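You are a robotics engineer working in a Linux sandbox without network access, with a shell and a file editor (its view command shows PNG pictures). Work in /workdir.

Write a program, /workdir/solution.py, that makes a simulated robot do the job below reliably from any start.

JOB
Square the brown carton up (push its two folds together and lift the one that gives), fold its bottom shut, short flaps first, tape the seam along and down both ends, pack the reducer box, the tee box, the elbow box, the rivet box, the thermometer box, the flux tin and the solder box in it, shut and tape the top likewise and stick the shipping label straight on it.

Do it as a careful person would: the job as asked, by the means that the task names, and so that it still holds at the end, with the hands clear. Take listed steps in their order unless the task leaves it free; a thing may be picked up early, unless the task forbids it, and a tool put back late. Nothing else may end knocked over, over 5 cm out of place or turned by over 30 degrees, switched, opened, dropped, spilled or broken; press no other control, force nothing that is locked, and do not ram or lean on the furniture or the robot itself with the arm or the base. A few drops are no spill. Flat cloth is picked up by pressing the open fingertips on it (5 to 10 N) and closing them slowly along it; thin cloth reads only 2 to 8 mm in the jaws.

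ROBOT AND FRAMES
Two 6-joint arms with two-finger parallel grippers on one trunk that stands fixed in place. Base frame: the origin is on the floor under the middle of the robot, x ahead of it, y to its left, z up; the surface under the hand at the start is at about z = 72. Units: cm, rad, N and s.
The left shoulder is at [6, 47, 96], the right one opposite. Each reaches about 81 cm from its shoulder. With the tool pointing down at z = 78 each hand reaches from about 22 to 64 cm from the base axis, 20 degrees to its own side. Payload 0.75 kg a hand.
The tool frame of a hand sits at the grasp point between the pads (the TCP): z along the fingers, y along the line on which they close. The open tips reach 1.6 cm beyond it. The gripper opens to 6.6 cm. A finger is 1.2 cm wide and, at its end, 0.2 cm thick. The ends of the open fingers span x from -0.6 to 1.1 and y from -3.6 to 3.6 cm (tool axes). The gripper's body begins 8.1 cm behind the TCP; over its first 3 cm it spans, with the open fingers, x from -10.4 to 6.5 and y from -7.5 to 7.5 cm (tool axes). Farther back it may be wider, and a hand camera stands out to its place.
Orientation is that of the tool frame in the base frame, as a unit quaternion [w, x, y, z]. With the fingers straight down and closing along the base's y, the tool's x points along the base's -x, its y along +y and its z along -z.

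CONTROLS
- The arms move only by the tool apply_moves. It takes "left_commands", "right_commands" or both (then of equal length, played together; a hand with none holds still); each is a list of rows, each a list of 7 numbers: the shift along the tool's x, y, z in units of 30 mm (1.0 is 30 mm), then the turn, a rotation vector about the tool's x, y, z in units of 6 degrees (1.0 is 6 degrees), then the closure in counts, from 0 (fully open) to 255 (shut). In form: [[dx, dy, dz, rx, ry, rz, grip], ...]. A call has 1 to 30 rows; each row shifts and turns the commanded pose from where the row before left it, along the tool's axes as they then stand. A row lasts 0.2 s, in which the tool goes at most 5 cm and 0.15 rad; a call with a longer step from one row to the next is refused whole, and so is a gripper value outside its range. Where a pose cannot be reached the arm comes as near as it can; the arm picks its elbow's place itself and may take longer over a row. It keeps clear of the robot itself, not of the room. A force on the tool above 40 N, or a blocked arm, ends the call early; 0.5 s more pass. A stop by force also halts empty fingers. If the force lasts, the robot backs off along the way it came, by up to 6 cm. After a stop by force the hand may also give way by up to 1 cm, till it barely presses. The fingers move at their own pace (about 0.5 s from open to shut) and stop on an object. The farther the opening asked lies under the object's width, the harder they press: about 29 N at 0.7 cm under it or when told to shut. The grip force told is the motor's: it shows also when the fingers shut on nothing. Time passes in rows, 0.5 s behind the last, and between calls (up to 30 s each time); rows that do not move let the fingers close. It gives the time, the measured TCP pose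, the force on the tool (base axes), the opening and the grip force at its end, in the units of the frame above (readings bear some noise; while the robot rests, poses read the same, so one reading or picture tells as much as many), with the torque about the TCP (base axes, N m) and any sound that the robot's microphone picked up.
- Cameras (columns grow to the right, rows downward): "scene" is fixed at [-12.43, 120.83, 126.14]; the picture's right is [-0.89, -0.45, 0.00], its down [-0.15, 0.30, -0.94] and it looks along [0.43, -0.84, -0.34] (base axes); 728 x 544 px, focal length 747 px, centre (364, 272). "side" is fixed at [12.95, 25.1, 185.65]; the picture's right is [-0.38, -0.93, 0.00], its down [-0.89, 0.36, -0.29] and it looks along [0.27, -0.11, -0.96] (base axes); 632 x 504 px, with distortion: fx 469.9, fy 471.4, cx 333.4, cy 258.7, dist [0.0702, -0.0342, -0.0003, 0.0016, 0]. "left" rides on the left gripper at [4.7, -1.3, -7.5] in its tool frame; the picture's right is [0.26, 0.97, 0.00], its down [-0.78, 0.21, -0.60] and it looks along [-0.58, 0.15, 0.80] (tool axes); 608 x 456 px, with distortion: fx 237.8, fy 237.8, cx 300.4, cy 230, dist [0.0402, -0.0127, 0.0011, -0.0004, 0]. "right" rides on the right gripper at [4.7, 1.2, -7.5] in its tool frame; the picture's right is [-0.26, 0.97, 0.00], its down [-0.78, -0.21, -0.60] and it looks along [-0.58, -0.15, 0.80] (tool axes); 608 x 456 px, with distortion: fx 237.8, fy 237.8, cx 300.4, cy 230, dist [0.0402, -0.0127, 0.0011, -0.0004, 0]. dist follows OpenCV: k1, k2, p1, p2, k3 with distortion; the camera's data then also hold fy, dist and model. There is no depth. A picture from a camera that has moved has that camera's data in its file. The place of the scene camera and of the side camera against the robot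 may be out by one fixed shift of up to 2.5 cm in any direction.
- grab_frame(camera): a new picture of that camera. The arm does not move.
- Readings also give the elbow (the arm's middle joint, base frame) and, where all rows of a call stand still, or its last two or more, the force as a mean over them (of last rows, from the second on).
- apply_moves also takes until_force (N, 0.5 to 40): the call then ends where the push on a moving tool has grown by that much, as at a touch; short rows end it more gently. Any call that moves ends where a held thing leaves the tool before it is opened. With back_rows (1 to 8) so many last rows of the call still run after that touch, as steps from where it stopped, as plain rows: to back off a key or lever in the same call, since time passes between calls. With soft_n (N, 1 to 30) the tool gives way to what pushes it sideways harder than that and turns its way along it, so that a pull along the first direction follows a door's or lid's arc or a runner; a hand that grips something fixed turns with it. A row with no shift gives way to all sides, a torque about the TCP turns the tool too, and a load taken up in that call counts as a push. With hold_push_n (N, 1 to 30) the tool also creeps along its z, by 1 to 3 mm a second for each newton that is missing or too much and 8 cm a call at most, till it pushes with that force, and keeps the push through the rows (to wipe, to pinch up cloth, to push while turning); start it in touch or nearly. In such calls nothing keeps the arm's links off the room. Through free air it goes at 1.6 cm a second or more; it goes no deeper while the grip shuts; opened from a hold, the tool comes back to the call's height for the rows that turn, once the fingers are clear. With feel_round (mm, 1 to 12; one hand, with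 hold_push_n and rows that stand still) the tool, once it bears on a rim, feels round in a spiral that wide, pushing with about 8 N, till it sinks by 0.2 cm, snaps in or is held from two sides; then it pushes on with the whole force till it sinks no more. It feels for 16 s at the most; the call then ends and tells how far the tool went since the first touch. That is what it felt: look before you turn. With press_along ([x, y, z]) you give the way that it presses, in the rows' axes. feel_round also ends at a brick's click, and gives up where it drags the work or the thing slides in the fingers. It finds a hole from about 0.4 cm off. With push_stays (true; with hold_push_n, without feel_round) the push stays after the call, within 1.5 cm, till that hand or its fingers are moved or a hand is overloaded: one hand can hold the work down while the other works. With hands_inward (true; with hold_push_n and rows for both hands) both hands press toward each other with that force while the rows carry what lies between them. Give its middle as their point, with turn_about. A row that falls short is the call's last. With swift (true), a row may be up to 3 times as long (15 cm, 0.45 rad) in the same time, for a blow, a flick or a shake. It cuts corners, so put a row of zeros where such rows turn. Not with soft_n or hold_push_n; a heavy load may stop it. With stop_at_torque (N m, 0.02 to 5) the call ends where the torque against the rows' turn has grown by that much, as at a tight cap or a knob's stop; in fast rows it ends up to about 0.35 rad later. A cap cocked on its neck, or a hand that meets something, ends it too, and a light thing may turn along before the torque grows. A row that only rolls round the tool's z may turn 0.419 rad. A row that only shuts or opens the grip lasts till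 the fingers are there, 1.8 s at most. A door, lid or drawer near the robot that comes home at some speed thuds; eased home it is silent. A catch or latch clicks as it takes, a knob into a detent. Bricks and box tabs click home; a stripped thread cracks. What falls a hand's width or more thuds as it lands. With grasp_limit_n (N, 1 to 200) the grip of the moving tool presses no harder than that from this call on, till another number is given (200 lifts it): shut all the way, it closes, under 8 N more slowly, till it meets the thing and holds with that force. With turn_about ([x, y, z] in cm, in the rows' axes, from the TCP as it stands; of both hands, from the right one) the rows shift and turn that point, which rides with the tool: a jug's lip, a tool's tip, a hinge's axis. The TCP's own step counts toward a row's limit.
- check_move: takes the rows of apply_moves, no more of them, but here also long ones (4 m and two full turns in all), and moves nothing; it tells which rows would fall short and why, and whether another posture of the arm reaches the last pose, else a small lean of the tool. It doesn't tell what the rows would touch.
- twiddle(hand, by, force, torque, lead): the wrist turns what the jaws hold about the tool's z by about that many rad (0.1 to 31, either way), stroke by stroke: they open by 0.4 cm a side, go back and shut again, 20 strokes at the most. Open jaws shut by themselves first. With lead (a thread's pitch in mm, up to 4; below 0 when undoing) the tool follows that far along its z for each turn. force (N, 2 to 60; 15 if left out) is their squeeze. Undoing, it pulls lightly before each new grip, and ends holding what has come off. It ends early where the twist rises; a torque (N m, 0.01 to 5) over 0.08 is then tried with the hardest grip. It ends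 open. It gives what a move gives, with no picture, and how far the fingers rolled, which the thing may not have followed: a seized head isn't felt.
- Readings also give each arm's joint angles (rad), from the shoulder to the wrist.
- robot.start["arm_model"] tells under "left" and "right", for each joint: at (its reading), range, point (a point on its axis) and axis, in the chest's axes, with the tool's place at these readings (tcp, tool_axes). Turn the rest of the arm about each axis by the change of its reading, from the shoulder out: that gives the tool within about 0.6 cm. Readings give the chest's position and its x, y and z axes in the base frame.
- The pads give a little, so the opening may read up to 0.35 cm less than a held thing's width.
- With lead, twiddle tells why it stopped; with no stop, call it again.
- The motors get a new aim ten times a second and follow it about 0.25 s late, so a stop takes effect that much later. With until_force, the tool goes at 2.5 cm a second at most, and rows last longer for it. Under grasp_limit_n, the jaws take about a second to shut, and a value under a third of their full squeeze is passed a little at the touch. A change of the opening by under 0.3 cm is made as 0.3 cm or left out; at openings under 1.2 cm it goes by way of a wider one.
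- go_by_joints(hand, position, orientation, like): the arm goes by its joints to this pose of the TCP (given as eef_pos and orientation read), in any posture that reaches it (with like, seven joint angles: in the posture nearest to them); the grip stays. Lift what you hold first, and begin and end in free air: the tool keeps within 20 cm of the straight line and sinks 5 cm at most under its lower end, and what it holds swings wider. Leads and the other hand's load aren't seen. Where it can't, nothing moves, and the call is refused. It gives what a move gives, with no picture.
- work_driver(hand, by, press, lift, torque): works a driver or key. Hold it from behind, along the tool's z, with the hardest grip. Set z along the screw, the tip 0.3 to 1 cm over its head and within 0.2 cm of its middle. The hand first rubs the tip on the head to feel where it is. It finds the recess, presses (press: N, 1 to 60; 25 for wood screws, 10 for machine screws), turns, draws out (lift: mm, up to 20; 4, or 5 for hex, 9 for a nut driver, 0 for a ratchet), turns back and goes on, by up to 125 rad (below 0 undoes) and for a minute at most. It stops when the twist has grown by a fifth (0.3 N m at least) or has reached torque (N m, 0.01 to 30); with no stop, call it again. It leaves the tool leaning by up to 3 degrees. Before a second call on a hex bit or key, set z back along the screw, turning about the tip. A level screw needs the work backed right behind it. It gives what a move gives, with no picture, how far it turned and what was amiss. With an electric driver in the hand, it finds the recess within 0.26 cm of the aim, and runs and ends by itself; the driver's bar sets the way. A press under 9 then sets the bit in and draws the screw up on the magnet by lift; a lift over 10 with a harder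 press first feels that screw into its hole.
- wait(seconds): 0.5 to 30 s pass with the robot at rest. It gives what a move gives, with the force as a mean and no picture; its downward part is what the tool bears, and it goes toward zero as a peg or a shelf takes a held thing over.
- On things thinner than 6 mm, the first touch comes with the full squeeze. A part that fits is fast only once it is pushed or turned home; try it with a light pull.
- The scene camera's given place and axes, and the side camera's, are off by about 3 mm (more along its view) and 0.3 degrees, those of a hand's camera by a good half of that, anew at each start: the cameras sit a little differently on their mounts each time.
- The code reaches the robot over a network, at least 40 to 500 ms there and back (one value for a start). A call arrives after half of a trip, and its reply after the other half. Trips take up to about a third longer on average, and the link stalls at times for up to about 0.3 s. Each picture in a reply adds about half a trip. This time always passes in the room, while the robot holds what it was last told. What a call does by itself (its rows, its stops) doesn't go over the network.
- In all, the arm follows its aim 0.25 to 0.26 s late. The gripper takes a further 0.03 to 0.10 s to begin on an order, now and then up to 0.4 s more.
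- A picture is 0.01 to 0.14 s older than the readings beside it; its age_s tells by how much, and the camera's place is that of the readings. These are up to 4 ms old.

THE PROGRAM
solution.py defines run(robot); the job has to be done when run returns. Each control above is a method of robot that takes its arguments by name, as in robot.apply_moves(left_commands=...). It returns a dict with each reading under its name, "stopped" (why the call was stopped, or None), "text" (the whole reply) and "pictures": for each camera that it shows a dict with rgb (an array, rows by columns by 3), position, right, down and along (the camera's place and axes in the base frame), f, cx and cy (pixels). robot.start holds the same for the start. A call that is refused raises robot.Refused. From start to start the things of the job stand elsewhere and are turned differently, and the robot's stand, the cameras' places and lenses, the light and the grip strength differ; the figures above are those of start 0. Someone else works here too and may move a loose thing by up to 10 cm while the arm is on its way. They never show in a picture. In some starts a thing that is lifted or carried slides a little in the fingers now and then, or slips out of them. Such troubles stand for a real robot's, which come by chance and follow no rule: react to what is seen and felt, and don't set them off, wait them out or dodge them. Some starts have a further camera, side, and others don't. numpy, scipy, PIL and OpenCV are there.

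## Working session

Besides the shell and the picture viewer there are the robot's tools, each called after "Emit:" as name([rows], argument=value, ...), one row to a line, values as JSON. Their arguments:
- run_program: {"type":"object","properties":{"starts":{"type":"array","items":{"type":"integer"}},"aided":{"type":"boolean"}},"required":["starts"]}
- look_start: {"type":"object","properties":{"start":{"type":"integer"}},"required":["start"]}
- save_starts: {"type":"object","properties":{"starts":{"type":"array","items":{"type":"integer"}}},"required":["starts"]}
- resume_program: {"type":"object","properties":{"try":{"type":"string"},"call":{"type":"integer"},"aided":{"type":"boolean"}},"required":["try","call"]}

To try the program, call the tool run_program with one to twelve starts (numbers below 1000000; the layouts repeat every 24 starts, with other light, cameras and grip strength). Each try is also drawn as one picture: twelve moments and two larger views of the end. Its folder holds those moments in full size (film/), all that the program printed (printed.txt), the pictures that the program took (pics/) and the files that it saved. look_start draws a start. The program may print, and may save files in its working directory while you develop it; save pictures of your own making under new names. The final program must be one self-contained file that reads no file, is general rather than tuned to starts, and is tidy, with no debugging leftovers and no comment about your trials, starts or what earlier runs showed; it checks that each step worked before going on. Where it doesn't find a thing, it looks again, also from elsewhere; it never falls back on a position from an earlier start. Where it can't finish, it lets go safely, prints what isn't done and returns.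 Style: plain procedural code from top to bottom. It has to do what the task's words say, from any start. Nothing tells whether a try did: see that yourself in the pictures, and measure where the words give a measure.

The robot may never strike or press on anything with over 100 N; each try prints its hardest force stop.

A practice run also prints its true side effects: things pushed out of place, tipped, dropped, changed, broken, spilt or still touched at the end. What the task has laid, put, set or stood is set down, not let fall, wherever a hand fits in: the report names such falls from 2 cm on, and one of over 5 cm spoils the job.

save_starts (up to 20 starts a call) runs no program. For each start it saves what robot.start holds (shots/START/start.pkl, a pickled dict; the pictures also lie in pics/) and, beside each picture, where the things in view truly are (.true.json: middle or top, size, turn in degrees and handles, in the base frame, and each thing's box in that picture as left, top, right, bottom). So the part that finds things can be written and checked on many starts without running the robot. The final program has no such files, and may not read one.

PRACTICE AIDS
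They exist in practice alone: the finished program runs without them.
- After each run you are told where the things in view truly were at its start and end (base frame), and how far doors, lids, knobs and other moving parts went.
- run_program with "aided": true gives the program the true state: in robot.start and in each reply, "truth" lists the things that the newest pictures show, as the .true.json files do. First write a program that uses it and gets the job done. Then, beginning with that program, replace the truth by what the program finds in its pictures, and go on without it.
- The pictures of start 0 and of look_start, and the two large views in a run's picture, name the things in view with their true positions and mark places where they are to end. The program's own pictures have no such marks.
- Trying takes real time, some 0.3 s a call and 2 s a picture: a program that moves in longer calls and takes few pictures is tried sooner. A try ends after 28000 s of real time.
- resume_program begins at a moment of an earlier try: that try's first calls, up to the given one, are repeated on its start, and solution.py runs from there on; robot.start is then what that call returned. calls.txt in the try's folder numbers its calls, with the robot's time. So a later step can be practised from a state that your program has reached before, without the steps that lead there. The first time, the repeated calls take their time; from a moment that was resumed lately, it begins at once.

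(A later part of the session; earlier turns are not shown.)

Emit:
run_program(starts=[8,16,2,23], aided=true)

```text
start 8: the program ran to its end; ended at 375 s after 163 calls; force stops 0; side effects: none; picture: runs/071_start8/film.png
truly, at the start (base frame, cm): brown carton middle [45.4, 2.7, 72.2], turned -90.0 degrees; reducer box middle [32.1, 45.3, 75.2], turned 9.0 degrees; brown carton inside top [41.0, 2.7, 80.8], turned -90.0 degrees; tee box middle [42.4, 46.7, 74.8], turned 4.0 degrees; elbow box middle [33.1, 37.6, 74.6], turned 8.0 degrees; rivet box middle [43.5, 39.0, 74.5], turned 11.0 degrees; thermometer box middle [34.2, 29.9, 74.7], turned 5.0 degrees; flux tin middle [44.5, 31.2, 74.6], turned 7.0 degrees; solder box middle [35.2, 22.1, 75.0], turned 10.0 degrees; shipping label middle [54.9, -49.4, 80.7], turned -80.0 degrees; brown carton front bottom flap middle [36.1, 2.7, 72.2], turned to 0.0 degrees (shut 90.0, open 0.0); brown carton left bottom flap middle [36.4, 6.2, 72.9], turned to 0.0 degrees (shut 90.0, open 0.0); brown carton back bottom flap middle [36.1, -14.3, 73.2], turned to 0.0 degrees (shut 90.0, open 0.0); brown carton left wall middle [45.4, 6.2, 72.9], turned to 2.0 degrees (shut 90.0, open 0.0); order board middle [38.8, 34.4, 72.6], turned 7.0 degrees; brown carton back wall middle [45.5, -14.3, 73.2], turned to 178.0 degrees (shut 90.0, open 0.0)
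truly, at the end (base frame, cm): brown carton middle [36.6, 0.1, 85.6], turned -4.0 degrees; reducer box middle [32.1, 45.3, 75.2], turned 9.0 degrees; brown carton inside top [37.2, 8.8, 90.1], turned -4.0 degrees; tee box middle [42.4, 46.7, 74.8], turned 4.0 degrees; elbow box middle [33.1, 37.6, 74.6], turned 8.0 degrees; rivet box middle [43.5, 39.0, 74.5], turned 11.0 degrees; thermometer box middle [34.2, 29.9, 74.7], turned 5.0 degrees; flux tin middle [44.5, 31.2, 74.6], turned 7.0 degrees; solder box middle [35.2, 22.1, 75.0], turned 10.0 degrees; shipping label middle [54.9, -49.4, 80.7], turned -80.0 degrees; brown carton back bottom flap middle [38.3, 15.9, 94.7], turned to 20.9 degrees (shut 90.0, open 0.0); brown carton back wall middle [38.4, 17.4, 85.6], turned to 92.1 degrees (shut 90.0, open 0.0); order board middle [38.8, 34.4, 72.6], turned 7.0 degrees; red tape gun middle [45.2, -35.0, 76.1], turned 10.0 degrees; brown carton left bottom flap middle [29.6, 9.2, 91.2], turned to 78.0 degrees (shut 90.0, open 0.0); tape board middle [46.9, -43.6, 72.6], turned -80.0 degrees
truly, parts that move: brown carton front bottom flap turns from 90 (shut) to 0 (open) degrees: 0 at the start, -2.3 to 1.5 on the way, 1.3 at the end; brown carton left bottom flap turns from 90 (shut) to 0 (open) degrees: 0 at the start, 0 to 105.6 on the way, 78 at the end; brown carton back bottom flap turns from 90 (shut) to 0 (open) degrees: 0 at the start, -4.6 to 50.5 on the way, 20.9 at the end; brown carton left wall turns from 90 (shut) to 0 (open) degrees: 2 at the start, 2 to 93.6 on the way, 87.7 at the end; brown carton back wall turns from 90 (shut) to 0 (open) degrees: 178 at the start, 86.4 to 178 on the way, 92.1 at the end; brown carton back top flap turns from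 90 (shut) to 0 (open) degrees: 0 at the start, 0 to 0 on the way, 0 at the end; brown carton right bottom flap turns from 90 (shut) to 0 (open) degrees: -0 at the start, -0 to 116.3 on the way, 88 at the end; brown carton right wall turns from 90 (shut) to 0 (open) degrees: 2 at the start, 2 to 93.6 on the way, 87.9 at the end
Trying to fold the short bottom flaps and the far one: the far flap does not stay over the short ones
Trying to fold the near bottom flap: the near flap does not stay in
Trying to fold the near bottom flap: the near flap does not stay in
Trying to fold the near bottom flap: the fingers have missed the near flap
Trying to fold the near bottom flap: the fingers have missed the near flap
Not done: fold the near bottom flap; tape the bottom seam; tip the carton onto its side; stand it on its bottom; spread the top flaps; pack the reducer box; pack the tee box; pack the elbow box; pack the rivet box; pack the thermometer box; pack the flux tin; pack the solder box; fold the short top flaps and the far one; fold the near top flap; tape the top seam; stick the label on

start 16: the program ran to its end; ended at 520 s after 257 calls; force stops 0; side effects: care cloth was pushed out of place; picture: runs/071_start16/film.png
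truly, at the start (base frame, cm): brown carton middle [42.2, 13.8, 72.2], turned -87.0 degrees; reducer box middle [55.7, 44.0, 75.2], turned -88.0 degrees; brown carton inside top [37.7, 13.6, 80.8], turned -87.0 degrees; tee box middle [55.8, 33.6, 74.8], turned -93.0 degrees; elbow box middle [47.9, 43.9, 74.6], turned -89.0 degrees; rivet box middle [48.0, 33.5, 74.5], turned -86.0 degrees; thermometer box middle [40.1, 43.8, 74.7], turned -92.0 degrees; flux tin middle [40.2, 33.4, 74.6], turned -90.0 degrees; solder box middle [32.3, 43.8, 75.0], turned -87.0 degrees; shipping label middle [52.8, -39.1, 80.7], turned -95.0 degrees; brown carton back bottom flap middle [33.8, -3.7, 73.2], turned to 0.0 degrees (shut 90.0, open 0.0); brown carton front bottom flap middle [32.8, 13.3, 72.2], turned to 0.0 degrees (shut 90.0, open 0.0); brown carton back wall middle [43.1, -3.1, 73.2], turned to 178.0 degrees (shut 90.0, open 0.0); order board middle [44.0, 38.7, 72.6], turned -90.0 degrees; brown carton left bottom flap middle [33.0, 16.8, 72.9], turned to 0.0 degrees (shut 90.0, open 0.0); brown carton left wall middle [42.0, 17.3, 72.9], turned to 2.0 degrees (shut 90.0, open 0.0)
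truly, at the end (base frame, cm): brown carton middle [72.0, -20.0, 85.6], turned -6.0 degrees; reducer box middle [55.7, 44.0, 75.2], turned -88.0 degrees; brown carton inside top [72.9, -11.4, 90.1], turned -6.0 degrees; tee box middle [55.8, 33.6, 74.8], turned -93.0 degrees; elbow box middle [47.9, 43.9, 74.6], turned -89.0 degrees; rivet box middle [48.0, 33.5, 74.5], turned -86.0 degrees; thermometer box middle [40.1, 43.8, 74.7], turned -92.0 degrees; flux tin middle [40.2, 33.4, 74.6], turned -90.0 degrees; solder box middle [32.3, 43.8, 75.0], turned -87.0 degrees; shipping label middle [52.8, -39.1, 80.7], turned -95.0 degrees; order board middle [44.0, 38.7, 72.6], turned -90.0 degrees; red tape gun middle [45.9, -22.7, 76.1], turned -12.0 degrees; tape board middle [46.5, -31.5, 72.6], turned -95.0 degrees; brown carton left wall middle [61.1, -10.1, 85.6], turned to 87.7 degrees (shut 90.0, open 0.0); label feeder middle [55.4, -39.3, 76.9], turned -95.0 degrees; brown carton left bottom flap middle [65.4, -10.7, 90.4], turned to 88.9 degrees (shut 90.0, open 0.0)
truly, parts that move: brown carton back bottom flap turns from 90 (shut) to 0 (open) degrees: 0 at the start, -2.6 to 90.3 on the way, 51.8 at the end; brown carton front bottom flap turns from 90 (shut) to 0 (open) degrees: 0 at the start, -1.4 to 90.3 on the way, 50.2 at the end; brown carton back wall turns from 90 (shut) to 0 (open) degrees: 178 at the start, 87.9 to 178 on the way, 90.1 at the end; brown carton left bottom flap turns from 90 (shut) to 0 (open) degrees: 0 at the start, 0 to 105.8 on the way, 88.9 at the end; brown carton left wall turns from 90 (shut) to 0 (open) degrees: 2 at the start, 2 to 91.4 on the way, 87.7 at the end; brown carton left top flap turns from 90 (shut)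 to 0 (open) degrees: 0 at the start, -0.4 to 0 on the way, -0.3 at the end; brown carton front top flap turns from 90 (shut) to 0 (open) degrees: 0 at the start, 0 to 0.5 on the way, 0.4 at the end; brown carton right bottom flap turns from 90 (shut) to 0 (open) degrees: -0 at the start, -0.3 to 123.1 on the way, 87.5 at the end
Trying to square the carton up: the carton does not give
Trying to fold the short bottom flaps and the far one: the far flap does not stay over the short ones
Trying to tape the bottom seam: the right hand finds no clear way
Trying to tape the bottom seam: the right hand finds no clear way
Trying to tape the bottom seam: the right hand finds no clear way
Trying to tape the bottom seam: the right hand finds no clear way
Not done: tape the bottom seam; tip the carton onto its side; stand it on its bottom; spread the top flaps; pack the reducer box; pack the tee box; pack the elbow box; pack the rivet box; pack the thermometer box; pack the flux tin; pack the solder box; fold the short top flaps and the far one; fold the near top flap; tape the top seam; stick the label on

start 2: the program ran to its end; ended at 344 s after 169 calls; force stops 0; side effects: none; picture: runs/071_start2/film.png
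truly, at the start (base frame, cm): brown carton middle [49.9, 16.2, 72.2], turned -95.0 degrees; reducer box middle [34.9, 38.4, 75.2], turned 94.0 degrees; brown carton inside top [45.5, 16.5, 80.8], turned -95.0 degrees; tee box middle [34.5, 48.7, 74.8], turned 89.0 degrees; elbow box middle [42.7, 38.6, 74.6], turned 93.0 degrees; rivet box middle [42.3, 49.0, 74.5], turned 96.0 degrees; thermometer box middle [50.5, 38.9, 74.7], turned 90.0 degrees; flux tin middle [50.1, 49.3, 74.6], turned 92.0 degrees; solder box middle [58.3, 39.2, 75.0], turned 95.0 degrees; shipping label middle [61.6, -34.2, 80.7], turned -91.0 degrees; brown carton back bottom flap middle [39.2, 0.0, 73.2], turned to 0.0 degrees (shut 90.0, open 0.0); brown carton back wall middle [48.6, -0.8, 73.2], turned to 178.0 degrees (shut 90.0, open 0.0); brown carton front bottom flap middle [40.6, 16.9, 72.2], turned to 0.0 degrees (shut 90.0, open 0.0); brown carton left bottom flap middle [41.3, 20.4, 72.9], turned to 0.0 degrees (shut 90.0, open 0.0); order board middle [46.4, 44.0, 72.6], turned 92.0 degrees; brown carton left wall middle [50.2, 19.7, 72.9], turned to 2.0 degrees (shut 90.0, open 0.0)
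truly, at the end (base frame, cm): brown carton middle [36.6, 4.3, 85.6], turned -17.0 degrees; reducer box middle [34.9, 38.4, 75.2], turned 94.0 degrees; brown carton inside top [39.1, 12.6, 90.1], turned -17.0 degrees; tee box middle [34.5, 48.7, 74.8], turned 89.0 degrees; elbow box middle [42.7, 38.6, 74.6], turned 93.0 degrees; rivet box middle [42.3, 49.0, 74.5], turned 96.0 degrees; thermometer box middle [50.5, 38.9, 74.7], turned 90.0 degrees; flux tin middle [50.1, 49.3, 74.6], turned 92.0 degrees; solder box middle [58.3, 39.2, 75.0], turned 95.0 degrees; shipping label middle [61.6, -34.5, 80.7], turned -90.0 degrees; brown carton back bottom flap middle [41.9, 19.4, 94.8], turned to 19.0 degrees (shut 90.0, open 0.0); brown carton left bottom flap middle [31.8, 14.7, 91.3], turned to 76.3 degrees (shut 90.0, open 0.0); brown carton back wall middle [42.3, 20.7, 85.6], turned to 92.3 degrees (shut 90.0, open 0.0); brown carton left wall middle [27.8, 16.1, 85.6], turned to 87.7 degrees (shut 90.0, open 0.0); order board middle [46.4, 44.0, 72.6], turned 92.0 degrees; brown carton back top flap middle [42.2, 20.4, 76.3], turned to 4.9 degrees (shut 90.0, open 0.0)
truly, parts that move: brown carton back bottom flap turns from 90 (shut) to 0 (open) degrees: 0 at the start, -2.9 to 50 on the way, 19 at the end; brown carton back wall turns from 90 (shut) to 0 (open) degrees: 178 at the start, 86.6 to 178 on the way, 92.3 at the end; brown carton front bottom flap turns from 90 (shut) to 0 (open) degrees: 0 at the start, -1.4 to 1.1 on the way, -0 at the end; brown carton left bottom flap turns from 90 (shut) to 0 (open) degrees: 0 at the start, 0 to 105.7 on the way, 76.3 at the end; brown carton left wall turns from 90 (shut) to 0 (open) degrees: 2 at the start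, 2 to 93.4 on the way, 87.7 at the end; brown carton left top flap turns from 90 (shut) to 0 (open) degrees: 0 at the start, -1.1 to 0.8 on the way, 0.8 at the end; brown carton right bottom flap turns from 90 (shut) to 0 (open) degrees: -0 at the start, -0.1 to 118.2 on the way, 88.2 at the end; brown carton right wall turns from 90 (shut) to 0 (open) degrees: 2 at the start, 2 to 93.4 on the way, 87.7 at the end
Trying to square the carton up: stopped in row 4 (right hand): the arm was blocked (hand on something outside); the commanded pose is now the measured one
Trying to fold the near bottom flap: the near flap does not stay in
Trying to fold the near bottom flap: the fingers have missed the near flap
Trying to fold the near bottom flap: the fingers have missed the near flap
Trying to fold the near bottom flap: the fingers have missed the near flap
Not done: fold the near bottom flap; tape the bottom seam; tip the carton onto its side; stand it on its bottom; spread the top flaps; pack the reducer box; pack the tee box; pack the elbow box; pack the rivet box; pack the thermometer box; pack the flux tin; pack the solder box; fold the short top flaps and the far one; fold the near top flap; tape the top seam; stick the label on

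start 23: the program ran to its end; ended at 337 s after 175 calls; force stops 1, the hardest at 40 N; side effects: none; picture: runs/071_start23/film.png
truly, at the start (base frame, cm): brown carton middle [35.5, 17.5, 72.2], turned -88.0 degrees; reducer box middle [50.9, 60.4, 75.2], turned -54.0 degrees; brown carton inside top [31.0, 17.4, 80.8], turned -88.0 degrees; tee box middle [56.7, 51.8, 74.8], turned -59.0 degrees; elbow box middle [44.4, 56.1, 74.6], turned -55.0 degrees; rivet box middle [50.2, 47.5, 74.5], turned -52.0 degrees; thermometer box middle [38.0, 51.7, 74.7], turned -58.0 degrees; flux tin middle [43.8, 43.1, 74.6], turned -56.0 degrees; solder box middle [31.5, 47.4, 75.0], turned -53.0 degrees; shipping label middle [54.2, -34.0, 80.7], turned -92.0 degrees; brown carton back bottom flap middle [26.8, 0.2, 73.2], turned to 0.0 degrees (shut 90.0, open 0.0); brown carton back wall middle [36.2, 0.6, 73.2], turned to 178.0 degrees (shut 90.0, open 0.0); brown carton back top flap middle [45.6, 0.9, 73.2], turned to 0.0 degrees (shut 90.0, open 0.0); brown carton front bottom flap middle [26.1, 17.2, 72.2], turned to 0.0 degrees (shut 90.0, open 0.0); brown carton left bottom flap middle [26.4, 20.7, 72.9], turned to 0.0 degrees (shut 90.0, open 0.0); brown carton left wall middle [35.4, 21.1, 72.9], turned to 2.0 degrees (shut 90.0, open 0.0)
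truly, at the end (base frame, cm): brown carton middle [37.1, 1.1, 85.6], turned -9.0 degrees; reducer box middle [50.9, 60.4, 75.2], turned -54.0 degrees; brown carton inside top [38.4, 9.6, 90.1], turned -9.0 degrees; tee box middle [56.7, 51.8, 74.8], turned -59.0 degrees; elbow box middle [44.4, 56.1, 74.6], turned -55.0 degrees; rivet box middle [50.2, 47.5, 74.5], turned -52.0 degrees; thermometer box middle [38.0, 51.7, 74.7], turned -58.0 degrees; flux tin middle [43.8, 43.1, 74.6], turned -56.0 degrees; solder box middle [31.5, 47.4, 75.0], turned -53.0 degrees; shipping label middle [54.2, -34.0, 80.7], turned -92.0 degrees; brown carton back bottom flap middle [40.1, 16.3, 94.6], turned to 26.1 degrees (shut 90.0, open 0.0); brown carton back wall middle [40.4, 18.1, 85.6], turned to 92.3 degrees (shut 90.0, open 0.0); brown carton left bottom flap middle [30.9, 10.7, 91.1], turned to 80.0 degrees (shut 90.0, open 0.0); order board middle [44.1, 49.6, 72.6], turned -56.0 degrees; brown carton left wall middle [26.7, 11.5, 85.6], turned to 87.7 degrees (shut 90.0, open 0.0); brown carton back top flap middle [40.4, 17.7, 76.3], turned to 5.5 degrees (shut 90.0, open 0.0)
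truly, parts that move: brown carton back bottom flap turns from 90 (shut) to 0 (open) degrees: 0 at the start, -3 to 69.5 on the way, 26.1 at the end; brown carton back wall turns from 90 (shut) to 0 (open) degrees: 178 at the start, 88.6 to 178 on the way, 92.3 at the end; brown carton back top flap turns from 90 (shut) to 0 (open) degrees: 0 at the start, -0.1 to 5.9 on the way, 5.5 at the end; brown carton front bottom flap turns from 90 (shut) to 0 (open) degrees: 0 at the start, -1.4 to 1 on the way, 0.5 at the end; brown carton left bottom flap turns from 90 (shut) to 0 (open) degrees: 0 at the start, -0.5 to 106.4 on the way, 80 at the end; brown carton left wall turns from 90 (shut) to 0 (open) degrees: 2 at the start, 2 to 91.4 on the way, 87.7 at the end; brown carton left top flap turns from 90 (shut) to 0 (open) degrees: 0 at the start, -0.4 to 0 on the way, -0.4 at the end; brown carton front top flap turns from 90 (shut) to 0 (open) degrees: 0 at the start, -0.8 to 2.2 on the way, 0.1 at the end
Trying to square the carton up: stopped in row 7 (left hand): the force on the tool passed its limit at 40 N (the readings are from after the stop); the commanded pose is now the measured one
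Trying to fold the near bottom flap: the near flap does not stay in
Trying to fold the near bottom flap: the near flap does not stay in
Trying to fold the near bottom flap: the fingers have missed the near flap
Trying to fold the near bottom flap: the fingers have missed the near flap
Not done: fold the near bottom flap; tape the bottom seam; tip the carton onto its side; stand it on its bottom; spread the top flaps; pack the reducer box; pack the tee box; pack the elbow box; pack the rivet box; pack the thermometer box; pack the flux tin; pack the solder box; fold the short top flaps and the far one; fold the near top flap; tape the top seam; stick the label on
```

```bash
cd /workdir/runs; cut -c1-230 071_start8/log.txt | sed -n '/CHECKPOINT 1/,$p' | head -150
```

```text
CHECKPOINT 1 square the carton up call 17 cpu 15
squaring [46 -5.6 -90 ] [1.2 1.6 4.2] best [40 -7.1 -86 ] 0.36
[21 47] drag_flat_carton:1250 l p[45.7 9.7 82.2] d[-0.1 0 -0.1] a0 F[-6 5 1] o0.00
[22 50] drag_flat_carton:1250 r p[45.5 -20.5 83.3] d[-0.3 0.2 0.4] a0 F[-4 -2 1] o0.00
[23 51] drag_flat_carton:1251 l p[45.9 9.7 76.8] d[0.1 0.1 0 ] a1 F[2 -2 2] o0.00 r p[45.6 -20.6 77.6] d[-0.2 0.1 0.2] a0 F[0 1 2] o0.00
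[24 57] drag_flat_carton:1252 l p[39 8.3 79.9] d[0.2 0.2 -0.4] a0 F[0 0 -4] o0.00 r p[41 -21.9 80.5] d[0.1 0.3 -0.4] a0 F[0 -0 -4] o0.00
[25 60] place_flat_carton:1264 l p[34.8 15.2 80.9] d[0.4 0.3 -0.3] a1 F[4 -5 -3] o0.00
[26 63] place_flat_carton:1265 r p[39.2 -26 82.7] d[0.2 0.1 -0.5] a0 F[5 2 -3] o6.60
found carton [40.5 -6.5 -84 ] 0.48
found order board [39 34.5 9 ] 0.48
found tape board [47.5 -43 -79 ] 0.46
[27] THINGS carton[0.5 0.3 -0.6] order[0.5 0.3 0.7] tape[0.6 0.3 -0.4] tape[0.3 0.4 -0.8] label[0.7 0.4 -1.2] reducer[0.5 0.2 0.2] tee[0.5 0.2 0.8] elbow[0.5 0.2 0 ] rivet[0.4 0.1 1 ] thermometer[0.5 0.1 0.6] flux[0.5 0.2 71 ] sol
squaring [40.8 -6.6 -85.6] [0.8 1 1.6] best [40 -7.1 -86 ] 0.36
[28 67] square_up:1303 l p[35.3 15.6 78.9] d[0.2 0.2 0.1] a0 F[-2 2 2] o0.00 r p[40.2 -25.4 79.7] d[0.2 0.2 0.2] a0 F[-4 -3 1] o6.60
[29 68] square_up:1304 l p[35.4 15.6 76 ] d[0.2 0.3 0.3] a0 F[-3 3 2] o0.00 r p[40 -25.6 76.6] d[-0 -0 0.1] a0 F[1 1 2] o6.60
[30 70] square_up:1305 l p[35.3 15.4 75.7] d[0.2 0 -0 ] a0 F[-3 3 3] o0.00
[31 71] square_up:1306 l p[35.1 15.3 73.7] d[-0.1 -0 0 ] a0 F[-5 6 10] o0.00 r p[40 -25.6 74.5] d[-0 -0 -0] a0 F[-1 -1 2] o6.60
[32 73] square_up:1307 l p[35.4 15 73.7] d[0.2 0.4 -0 ] a0 F[-7 10 13] o0.00 r p[39.9 -25 74.4] d[-0.1 -0.1 -0.1] a0 F[-3 -3 2] o6.60
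felt {'left': -0.00420333535883799, 'right': -0.11544051650508891}
[33 75] lift:1296 l p[35 14.5 73.7] d[-0.2 -0.2 0 ] a1 F[-0 8 1] o0.00 r p[39.6 -24.5 74.3] d[-0.4 0.5 -0 ] a1 F[1 -10 3] o6.60
overshoot (2, 12, 0) 0.7
[34 79] lift:1296 l p[35.4 13.7 73.7] d[0.2 0.1 0 ] a2 F[-4 21 5] o0.00 r p[39.4 -24.4 80 ] d[-0.6 0.5 -0.1] a2 F[1 -16 -1] o6.61
overshoot (22, 18, 3) 0.5
CLEAR lift:1296 left solder box 0.3
[35 82] lift:1296 l p[35.8 9.5 73.7] d[0.2 0.1 -0.2] a1 F[-4 11 3] o0.00 r p[39.5 -24.2 86.6] d[-0.4 0.2 -0.3] a1 F[2 -6 -0] o6.60
overshoot (50, 7, 4) 0.2
[36 86] lift:1296 l p[35.7 8.2 73.9] d[-0 0.1 -0.4] a1 F[2 0 -2] o0.00 r p[39.1 -14.8 90.7] d[-0.1 0.2 -0.1] a1 F[-2 -4 8] o6.60
overshoot (90, 3, 12) 0.2
[37 89] square_up:1316 l p[35.4 10 83.7] d[-0.1 -0.1 -0.5] a0 F[4 -4 -3] o0.00
[38] SEEN square_up:1317 [40.8 -4.5 93 ] [0 0 0 0] 0.87 moved [0.1 0.5 -1.4] err [0.5 0.3 0 ] z 80.85 left wall=90
[39 92] pin:1351 l p[40 3.4 95 ] d[-0.4 -0.3 -0.2] a0 F[1 -1 2] o4.00
[40 95] pin:1352 l p[40.1 3.6 91.3] d[-0.3 -0.1 0 ] a1 F[-5 -1 24] o4.00
[41 98] unpin:1358 r p[39.3 -17.3 96.6] d[-0 -0.2 -0.1] a1 F[2 2 -3] o6.60
[42 102] pin:1351 r p[38.6 -5.6 95.2] d[-0.2 -0.1 -0.1] a1 F[0 0 2] o6.00
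[43 106] pin:1352 r p[38.5 -5.3 91 ] d[-0.3 0.1 -0.4] a1 F[-1 -11 20] o6.01
[44 109] unpin:1358 l p[40.2 5.4 96.8] d[-0.1 -0.2 -0.4] a1 F[0 -1 -4] o4.00
[45 110] lock_square:1373 l p[40.2 5.5 102.8] d[-0.1 -0.2 -0.4] a1 F[0 -0 -3] o4.00
[46 114] lock_square:1373 l p[30.1 21.8 88.2] d[0.3 -0.1 -0.2] a1 F[0 -2 1] o4.00
[47 116] lock_square:1373 l p[29.8 12 82 ] d[-0 0.1 -0.4] a1 F[-3 3 3] o0.00
[48] SEEN lock_square:1374 [40.7 -3.5 93 ] [0 0 0 0] 0.69 moved [-0.1 1 0 ] err [0.6 0.8 0 ] z 80.85 left wall=94
[49 121] lock_square:1377 l p[35.4 3.7 81.9] d[-1.2 -0.5 -0.5] a1 F[-8 2 3] o0.00
[50] SEEN lock_square:1378 [41 -3.7 91.6] [100 0 0 0] 0.72 moved [0.4 -0.2 -1.4] err [0.5 0.6 -0.4] z 80.85 left b=95 left wall=92
lock angle 93
[51 125] lock_square:1377 l p[36.3 3.9 81.8] d[-0.8 -0.2 -0.6] a1 F[-10 4 2] o0.00
[52] SEEN lock_square:1378 [41 -3.7 91.6] [100 0 0 0] 0.73 moved [0 0 0] err [0.5 0.6 -0.4] z 80.85 left b=106 left wall=92
lock angle 102
[53 129] lock_square:1384 l p[30.8 14.9 81.9] d[0.1 0 -0.5] a1 F[1 -2 -5] o0.00
[54 133] unpin:1358 r p[39 -7.7 97 ] d[0.1 -0.2 -0.3] a0 F[1 1 -4] o6.00
TUBE 88 [41.2 -4.8 91.6] [0.4, 0.33, 0.3, 0.79] (array([40.6, -5.2, 80.9]), 92.0) left b=61 left wall=87
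CHECKPOINT 2 stand it on its top call 54 cpu 23
slant left (50, 35) 0.42
[56 138] carry_round:1432 l p[38.1 12.7 87.2] d[-0.3 0.1 -0.1] a0 F[1 -2 3] o3.79
slant right (54, 45) 0.45
[57 141] carry_round:1432 r p[39.4 -22.4 94 ] d[0.1 -0.1 -1.2] a2 F[5 2 -4] o6.00
[58 143] carry_round:1432 r p[39.1 -22.8 88.7] d[-0.2 -0.5 -0.4] a1 F[1 -1 2] o3.79
[59] SEEN carry_round:1433 [41.2 -5.2 91.6] [55 0 0 0] 0.86 moved [0 -0.4 0 ] err [0.5 0 -0.4] z 80.9 left b=61 left wall=87
[60 145] carry_round:1434 l p[38.5 10.8 80.2] d[0.1 0.2 -0.1] a0 F[-2 3 3] o3.79 r p[39.2 -21.1 82 ] d[-0.1 0.2 -0.1] a1 F[-4 -2 3] o3.79
[61 147] carry_round:1435 l p[38 8.2 80.2] d[-0.4 -0.5 -0.1] a1 F[-5 13 3] o3.79 r p[39 -18.9 81.9] d[-0.3 0.4 -0.3] a1 F[-3 -12 3] o3.81
[62 153] carry_round:1436 l p[38.5 12.4 88.1] d[0 -0.6 0.3] a2 F[-6 16 4] o3.78 r p[40.2 -14.9 87.7] d[-0.1 0.1 -0 ] a2 F[-4 -16 7] o3.79
[63 155] carry_round:1438 l p[38.5 15.3 87.2] d[0 -0.2 -0.6] a1 F[6 -3 -5] o3.79 r p[39.9 -17.7 86.9] d[-0.4 -0.2 -0.8] a2 F[5 2 -4] o3.79
[64 156] carry_round:1439 l p[38.6 17.9 96.7] d[0.1 -0.1 -0.1] a0 F[-0 -1 -5] o3.79 r p[40.1 -20.3 95.9] d[-0.2 -0.3 -0.8] a1 F[0 1 -4] o3.79
tipped? [0.41, 0.68]
[65] SEEN has_tipped:1449 [39 -1.1 91 ] [60 0 0 0] 0.68 moved [0 0 0] err [0.5 0.3 -2 ] z 85.6 left b=61 left wall=87
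CHECKPOINT 3 fold the short bottom flaps and the far one call 64 cpu 25
[66 159] fold_short_flaps:1526 r p[40 -20.3 101.8] d[-0.3 -0.3 -1 ] a1 F[0 0 -3] o3.79
[67 163] fold_short_flaps:1526 r p[39.9 -18.8 100.2] d[0.5 -0.1 -1.5] a2 F[4 2 -1] o3.79
[68 165] fold_short_flaps:1526 r p[39.9 -18.8 101 ] d[0.5 0 -0.7] a1 F[1 0 -3] o0.00
[69 166] fold_short_flaps:1532 l p[38.6 17.9 102.6] d[0.1 -0.1 -0.2] a1 F[1 -1 -3] o3.79
[70 171] fold_short_flaps:1532 l p[37.5 9.5 103.6] d[0.2 -0.2 -1.7] a2 F[2 -1 -4] o3.79
[71 172] fold_short_flaps:1532 l p[37.3 9.7 99.3] d[-0 -0.1 -0 ] a1 F[1 -1 3] o6.60
[72] SEEN fold_short_flaps:1533 [39.1 -1 92.2] [60 0 0 0] 0.61 moved [0.1 0.1 1.2] err [0.6 0.4 -0.8] z 85.6 left b=61 left wall=87
[73 175] fold_short_flaps:1535 r p[39.7 -16.6 97.9] d[-0.1 -0.1 -0.4] a1 F[0 -1 3] o0.00 l p[37.1 9.6 96.1] d[-0.1 -0.2 -0.2] a1 F[0 -1 3] o6.60
[74 177] fold_short_flaps:1541 l p[37.3 8.7 90.6] d[0 0.2 -0.4] a0 F[-4 7 3] o6.58
[75 182] fold_short_flaps:1543 r p[39.1 -8.2 89.8] d[-0.3 0.3 0 ] a1 F[1 4 6] o0.00
[76 185] fold_short_flaps:1545 r p[48 -8.5 102.2] d[-0.1 -0 -0.3] a0 F[-8 -5 -3] o5.01
[77] SEEN fold_short_flaps:1547 [39.5 -0.6 94.8] [90 60 0 0] 0.54 moved [0.4 0.4 2.6] err [0.6 0.4 -1.2] z 85.6 left b=95 left wall=88 right b=60
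[78 188] fold_far_flap:1554 r p[48.3 -7.3 96 ] d[-0.1 -0 -0.1] a0 F[-10 -8 -2] o4.00
[79 190] fold_far_flap:1557 r p[48.4 -7.2 92.2] d[0 0.1 0.2] a1 F[2 0 14] o2.62
[80 192] fold_far_flap:1558 r p[48.7 -7.2 92.2] d[-0 0.1 0.3] a0 F[-8 -6 7] o0.32
[81 195] fold_far_flap:1560 r p[47.1 -7.2 91.4] d[-0.5 0.2 -0.1] a1 F[1 4 5] o0.32
[82 200] fold_far_flap:1563 l p[41.6 7.3 101.3] d[-0.3 -0.4 -0 ] a1 F[-3 3 -0] o3.60
[83 203] fold_far_flap:1564 l p[41.4 7.7 95.8] d[0.2 0.1 0.3] a1 F[7 -1 5] o3.66
[84 205] fold_far_flap:1565 r p[46.7 -7.3 91.3] d[-0.6 0.1 -0.6] a1 F[2 2 -2] o1.33
[85 209] fold_far_flap:1568 r p[44.4 -19.7 102.5] d[-0.3 0 -0.3] a1 F[1 0 -3] o3.98
[86 211] fold_far_flap:1569 l p[40 7.6 92.2] d[0.2 0 0.1] a1 F[2 -1 12] o3.69
[87 214] fold_far_flap:1570 l p[41.9 7.6 100.7] d[-0 -0.1 -0.6] a0 F[1 -2 -4] o3.60
[88 215] fold_far_flap:1571 l p[42.1 21.6 107.1] d[0.2 -0.2 -0.2] a0 F[7 -4 2] o3.60
[89] SEEN fold_first_flaps:1581 [36.3 -2.1 100.5] [85 85 22 0] 0.72 moved [-3.2 -1.5 5.7] err [0.7 0.5 -0.5] z 85.6 back b=20 left b=77 right b=88
TROUBLE fold the short bottom flaps and the far one the far flap does not stay over the short ones
[91] truth (array([35.6, -2.6, 85.6]), 101.0) back b=20 left b=77 right b=88
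[92 221] stand_back:2144 l p[42 21.6 107.1] d[0.1 -0.1 -0.2] a0 F[5 -3 1] o3.60
[93 224] park:1096 l p[29.8 42 102.9] d[-0.2 0 -0.1] a1 F[4 0 2] o3.60
[94 225] stand_back:2144 r p[44.5 -19.6 103 ] d[-0.2 0.1 0.2] a1 F[2 0 -2] o3.98
[95 229] park:1096 r p[30 -42 103.1] d[0 0 0.1] a1 F[5 1 1] o3.98
[96] SEEN fold_first_flaps:1577 [36.3 -2.1 100.5] [84 90 64 0] 0.68 moved [0 0 0] err [0.7 0.5 -0.5] z 85.6 left wall=88 right b=88
CHECKPOINT 4 fold the near bottom flap call 95 cpu 30
[97 234] turn_for_taping:1589 r p[29.1 -11.2 103.2] d[-0.1 -0.1 0.1] a0 F[-4 -4 -2] o4.96
[98] SEEN turn_for_taping:1590 [36.3 -2.2 100.1] [84 90 64 0] 0.64 moved [0 -0.1 -0.4] err [0.7 0.4 -0.9] z 85.6 back b=20 left b=77 right b=88
[99 236] turn_for_taping:1591 r p[29.1 -11.3 95 ] d[-0.1 -0.1 -0.1] a0 F[1 -0 2] o4.96
[100 238] turn_for_taping:1592 r p[29.1 -11.3 94.8] d[-0.1 -0.1 -0.3] a0 F[-1 -2 3] o0.24
[101 241] turn_for_taping:1594 r p[41.2 -10.3 94.9] d[0 -0 -0.2] a1 F[-7 -5 6] o0.24
[102 244] fold_near_flap:1607 l p[41.5 7.6 100 ] d[-0.3 -0.3 -0.2] a1 F[-8 6 -3] o6.60
[103] SEEN fold_near_flap:1608 [39.5 0.8 148 ] [85 85 34 0] 0.59 moved [0.5 -0.2 -2 ] err [0.6 0.2 0 ] z 85.6 back b=20 left b=77 right b=88
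[104 248] fold_near_flap:1609 l p[42.7 7.2 90.7] d[0.8 0.7 -0.7] a1 F[-6 9 3] o6.60
[105 250] fold_near_flap:1613 r p[41.4 -10.5 94.4] d[0.2 -0.2 -0.7] a1 F[-6 -5 -1] o4.04
[106 251] fold_near_flap:1614 r p[44.1 -11.9 102.6] d[0.5 -0.2 -0 ] a1 F[-5 -4 -2] o4.04
[107 255] fold_near_flap:1615 r p[31.8 -11.7 101.2] d[-0 -0.1 -0.1] a0 F[0 -0 2] o0.00
[108 256] fold_near_flap:1616 r p[32.9 -9.6 97.9] d[-0.1 -0 -0.1] a0 F[-3 -4 -0] o0.00
[109 261] fold_near_flap:1617 r p[38.5 -3.2 91.6] d[0.6 -1.4 -0.3] a2 F[-14 -23 17] o0.00
[110 265] fold_near_flap:1618 r p[30.7 -13.1 109.7] d[-0 0.2 -0.2] a0 F[1 2 -2] o0.00 l p[37.4 18.9 102.2] d[0.1 -0.2 -0.1] a0 F[5 -5 2] o6.60
[111] SEEN fold_near_flap:1620 [37.5 3.1 155 ] [85 85 26 0] 0.79 moved [-2 2.4 7 ] err [0.5 0.3 -1 ] z 85.6 back b=23 left b=79 left wall=88 right b=88
TROUBLE fold the near bottom flap the near flap does not stay in
[113] truth (array([37 , 2.8, 85.6]), 156.0) back b=23 left b=79 left wall=88 right b=88
[114 271] stand_back:2144 l p[37.3 18.9 102.2] d[0 -0.2 -0.1] a0 F[5 -4 1] o6.60
[115 273] park:1096 l p[30.2 41.9 103.3] d[0.2 -0.1 0.3] a0 F[3 -1 1] o6.60
[116 275] stand_back:2144 r p[30.8 -13.2 110 ] d[0.1 0.1 0.2] a0 F[1 2 -1] o2.50
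[117 278] park:1096 r p[30.1 -41.8 103 ] d[0.1 0.2 -0 ] a0 F[5 1 1] o2.50
[118] SEEN fold_near_flap:1602 [37.6 3.2 155.8] [85 85 26 0] 0.76 moved [0.1 0.1 0.8] err [0.6 0.4 -0.2] z 85.6 back b=23 left b=79
MARGIN right 0.03 [0.7 0.9 0.2 0.4 2.1 -1.8] [0.7 0.7 0.2 0.3 1.6 -2 ] [0.7 0.9 1 0.4 2.1 -1.8]
STRETCH turn_for_taping:1589 right 0.22
[119 284] turn_for_taping:1589 r p[41.3 -8 101.7] d[0.5 -0.1 -1.3] a1 F[6 5 -0] o4.99
[120] SEEN turn_for_taping:1590 [37.6 3.2 155.8] [85 85 26 0] 0.75 moved [0 0 0] err [0.6 0.4 -0.2] z 85.6 back b=23 left b=79 right b=88
[121 286] turn_for_taping:1591 r p[41.4 -7.8 95.8] d[0.5 -0 0.7] a1 F[2 1 1] o4.99
[122 288] turn_for_taping:1592 r p[41 -8.2 94.8] d[0.1 -0.4 -0.3] a1 F[-4 -3 -3] o0.24
[123 290] turn_for_taping:1594 r p[41.2 -10.3 93.8] d[-0 -0 -1.3] a1 F[10 7 1] o0.24
[124 293] fold_near_flap:1607 l p[41.7 8 100.1] d[-0.4 -0.2 -0.2] a0 F[-8 6 -3] o6.60
[125] SEEN fold_near_flap:1608 [39.4 0.7 150.8] [85 85 26 0] 0.59 moved [0.4 -0.3 0.8] err [0.6 0.4 0.8] z 85.85 back b=23 left b=78 right b=88
[126 297] fold_near_flap:1609 l p[42.4 7.5 90.7] d[1 1 -0.7] a1 F[-5 8 3] o6.60
[127 298] fold_near_flap:1613 r p[41.3 -10.6 94.1] d[0.1 -0.3 -1 ] a1 F[-0 -1 -3] o4.04
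[128 300] fold_near_flap:1614 r p[44 -11.7 102.4] d[0.4 -0.1 -0.3] a0 F[-6 -5 -3] o4.04
[129 304] fold_near_flap:1615 r p[32.3 -12 101.1] d[0 -0.1 -0.2] a1 F[0 0 3] o0.00
[130 305] fold_near_flap:1616 r p[33.5 -9.9 98 ] d[0.1 0.1 0 ] a0 F[-3 -4 -1] o0.00
[131 309] fold_near_flap:1617 r p[38.2 -3.2 91.5] d[0.3 -1.3 -0.4] a2 F[-14 -23 16] o0.00
[132 313] fold_near_flap:1618 r p[31.2 -13.8 109.8] d[-0.1 0 -0.1] a0 F[-0 1 -4] o0.00 l p[37.1 19.1 102.2] d[0.2 -0.1 -0.1] a1 F[6 -6 2] o6.60
[133] SEEN fold_near_flap:1620 [36.9 6.6 164.9] [85 85 26 0] 0.75 moved [-2.4 5.9 14.1] err [0.6 0.5 -0.1] z 85.6 back b=22 left b=78 left wall=88 right b=88
TROUBLE fold the near bottom flap the near flap does not stay in
[135] truth (array([36.3, 6.1, 85.6]), 165.0) back b=22 left b=78 left wall=88 right b=88
[136 320] stand_back:2144 l p[36.9 19.2 102.2] d[0.1 0 -0 ] a0 F[5 -4 1] o6.60
[137 322] park:1096 l p[30 41.8 103.2] d[0 -0.2 0.2] a1 F[4 -1 3] o6.60
[138 324] stand_back:2144 r p[31.1 -13.8 110 ] d[-0.2 -0.1 0.2] a0 F[-1 -1 -4] o2.50
[139 326] park:1096 r p[29.9 -41.8 103.1] d[-0.1 0.2 0.1] a0 F[4 1 1] o2.50
[140] SEEN fold_near_flap:1602 [36.8 6.5 164.7] [85 85 26 0] 0.75 moved [-0.1 -0.2 -0.2] err [0.5 0.4 -0.3] z 85.6 back b=22 left b=78
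MARGIN right 0.03 [0.8 0.9 0.2 0.4 2.1 -1.9] [0.7 0.7 0.2 0.3 1.6 -2 ] [0.8 1.1 1 0.4 2.1 -1.9]
STRETCH turn_for_taping:1589 right 0.22
[141 333] turn_for_taping:1589 r p[39.4 -6.3 102 ] d[0.2 0.2 0.5] a2 F[-1 -0 1] o4.99
[142] SEEN turn_for_taping:1590 [36.9 6.6 165.5] [85 85 26 0] 0.72 moved [0.1 0.1 0.8] err [0.6 0.4 0.5] z 85.6 back b=22 left b=78 right b=88
STRETCH turn_for_taping:1591 right 0.22
[143 336] turn_for_taping:1591 r p[40.9 -5 93.4] d[-0 -0.2 -1.2] a1 F[3 2 -1] o4.99
STRETCH turn_for_taping:1592 right 0.22
[144 337] turn_for_taping:1592 r p[41.2 -4.8 95.3] d[0.3 0 0.7] a1 F[-2 -3 8] o0.00
```

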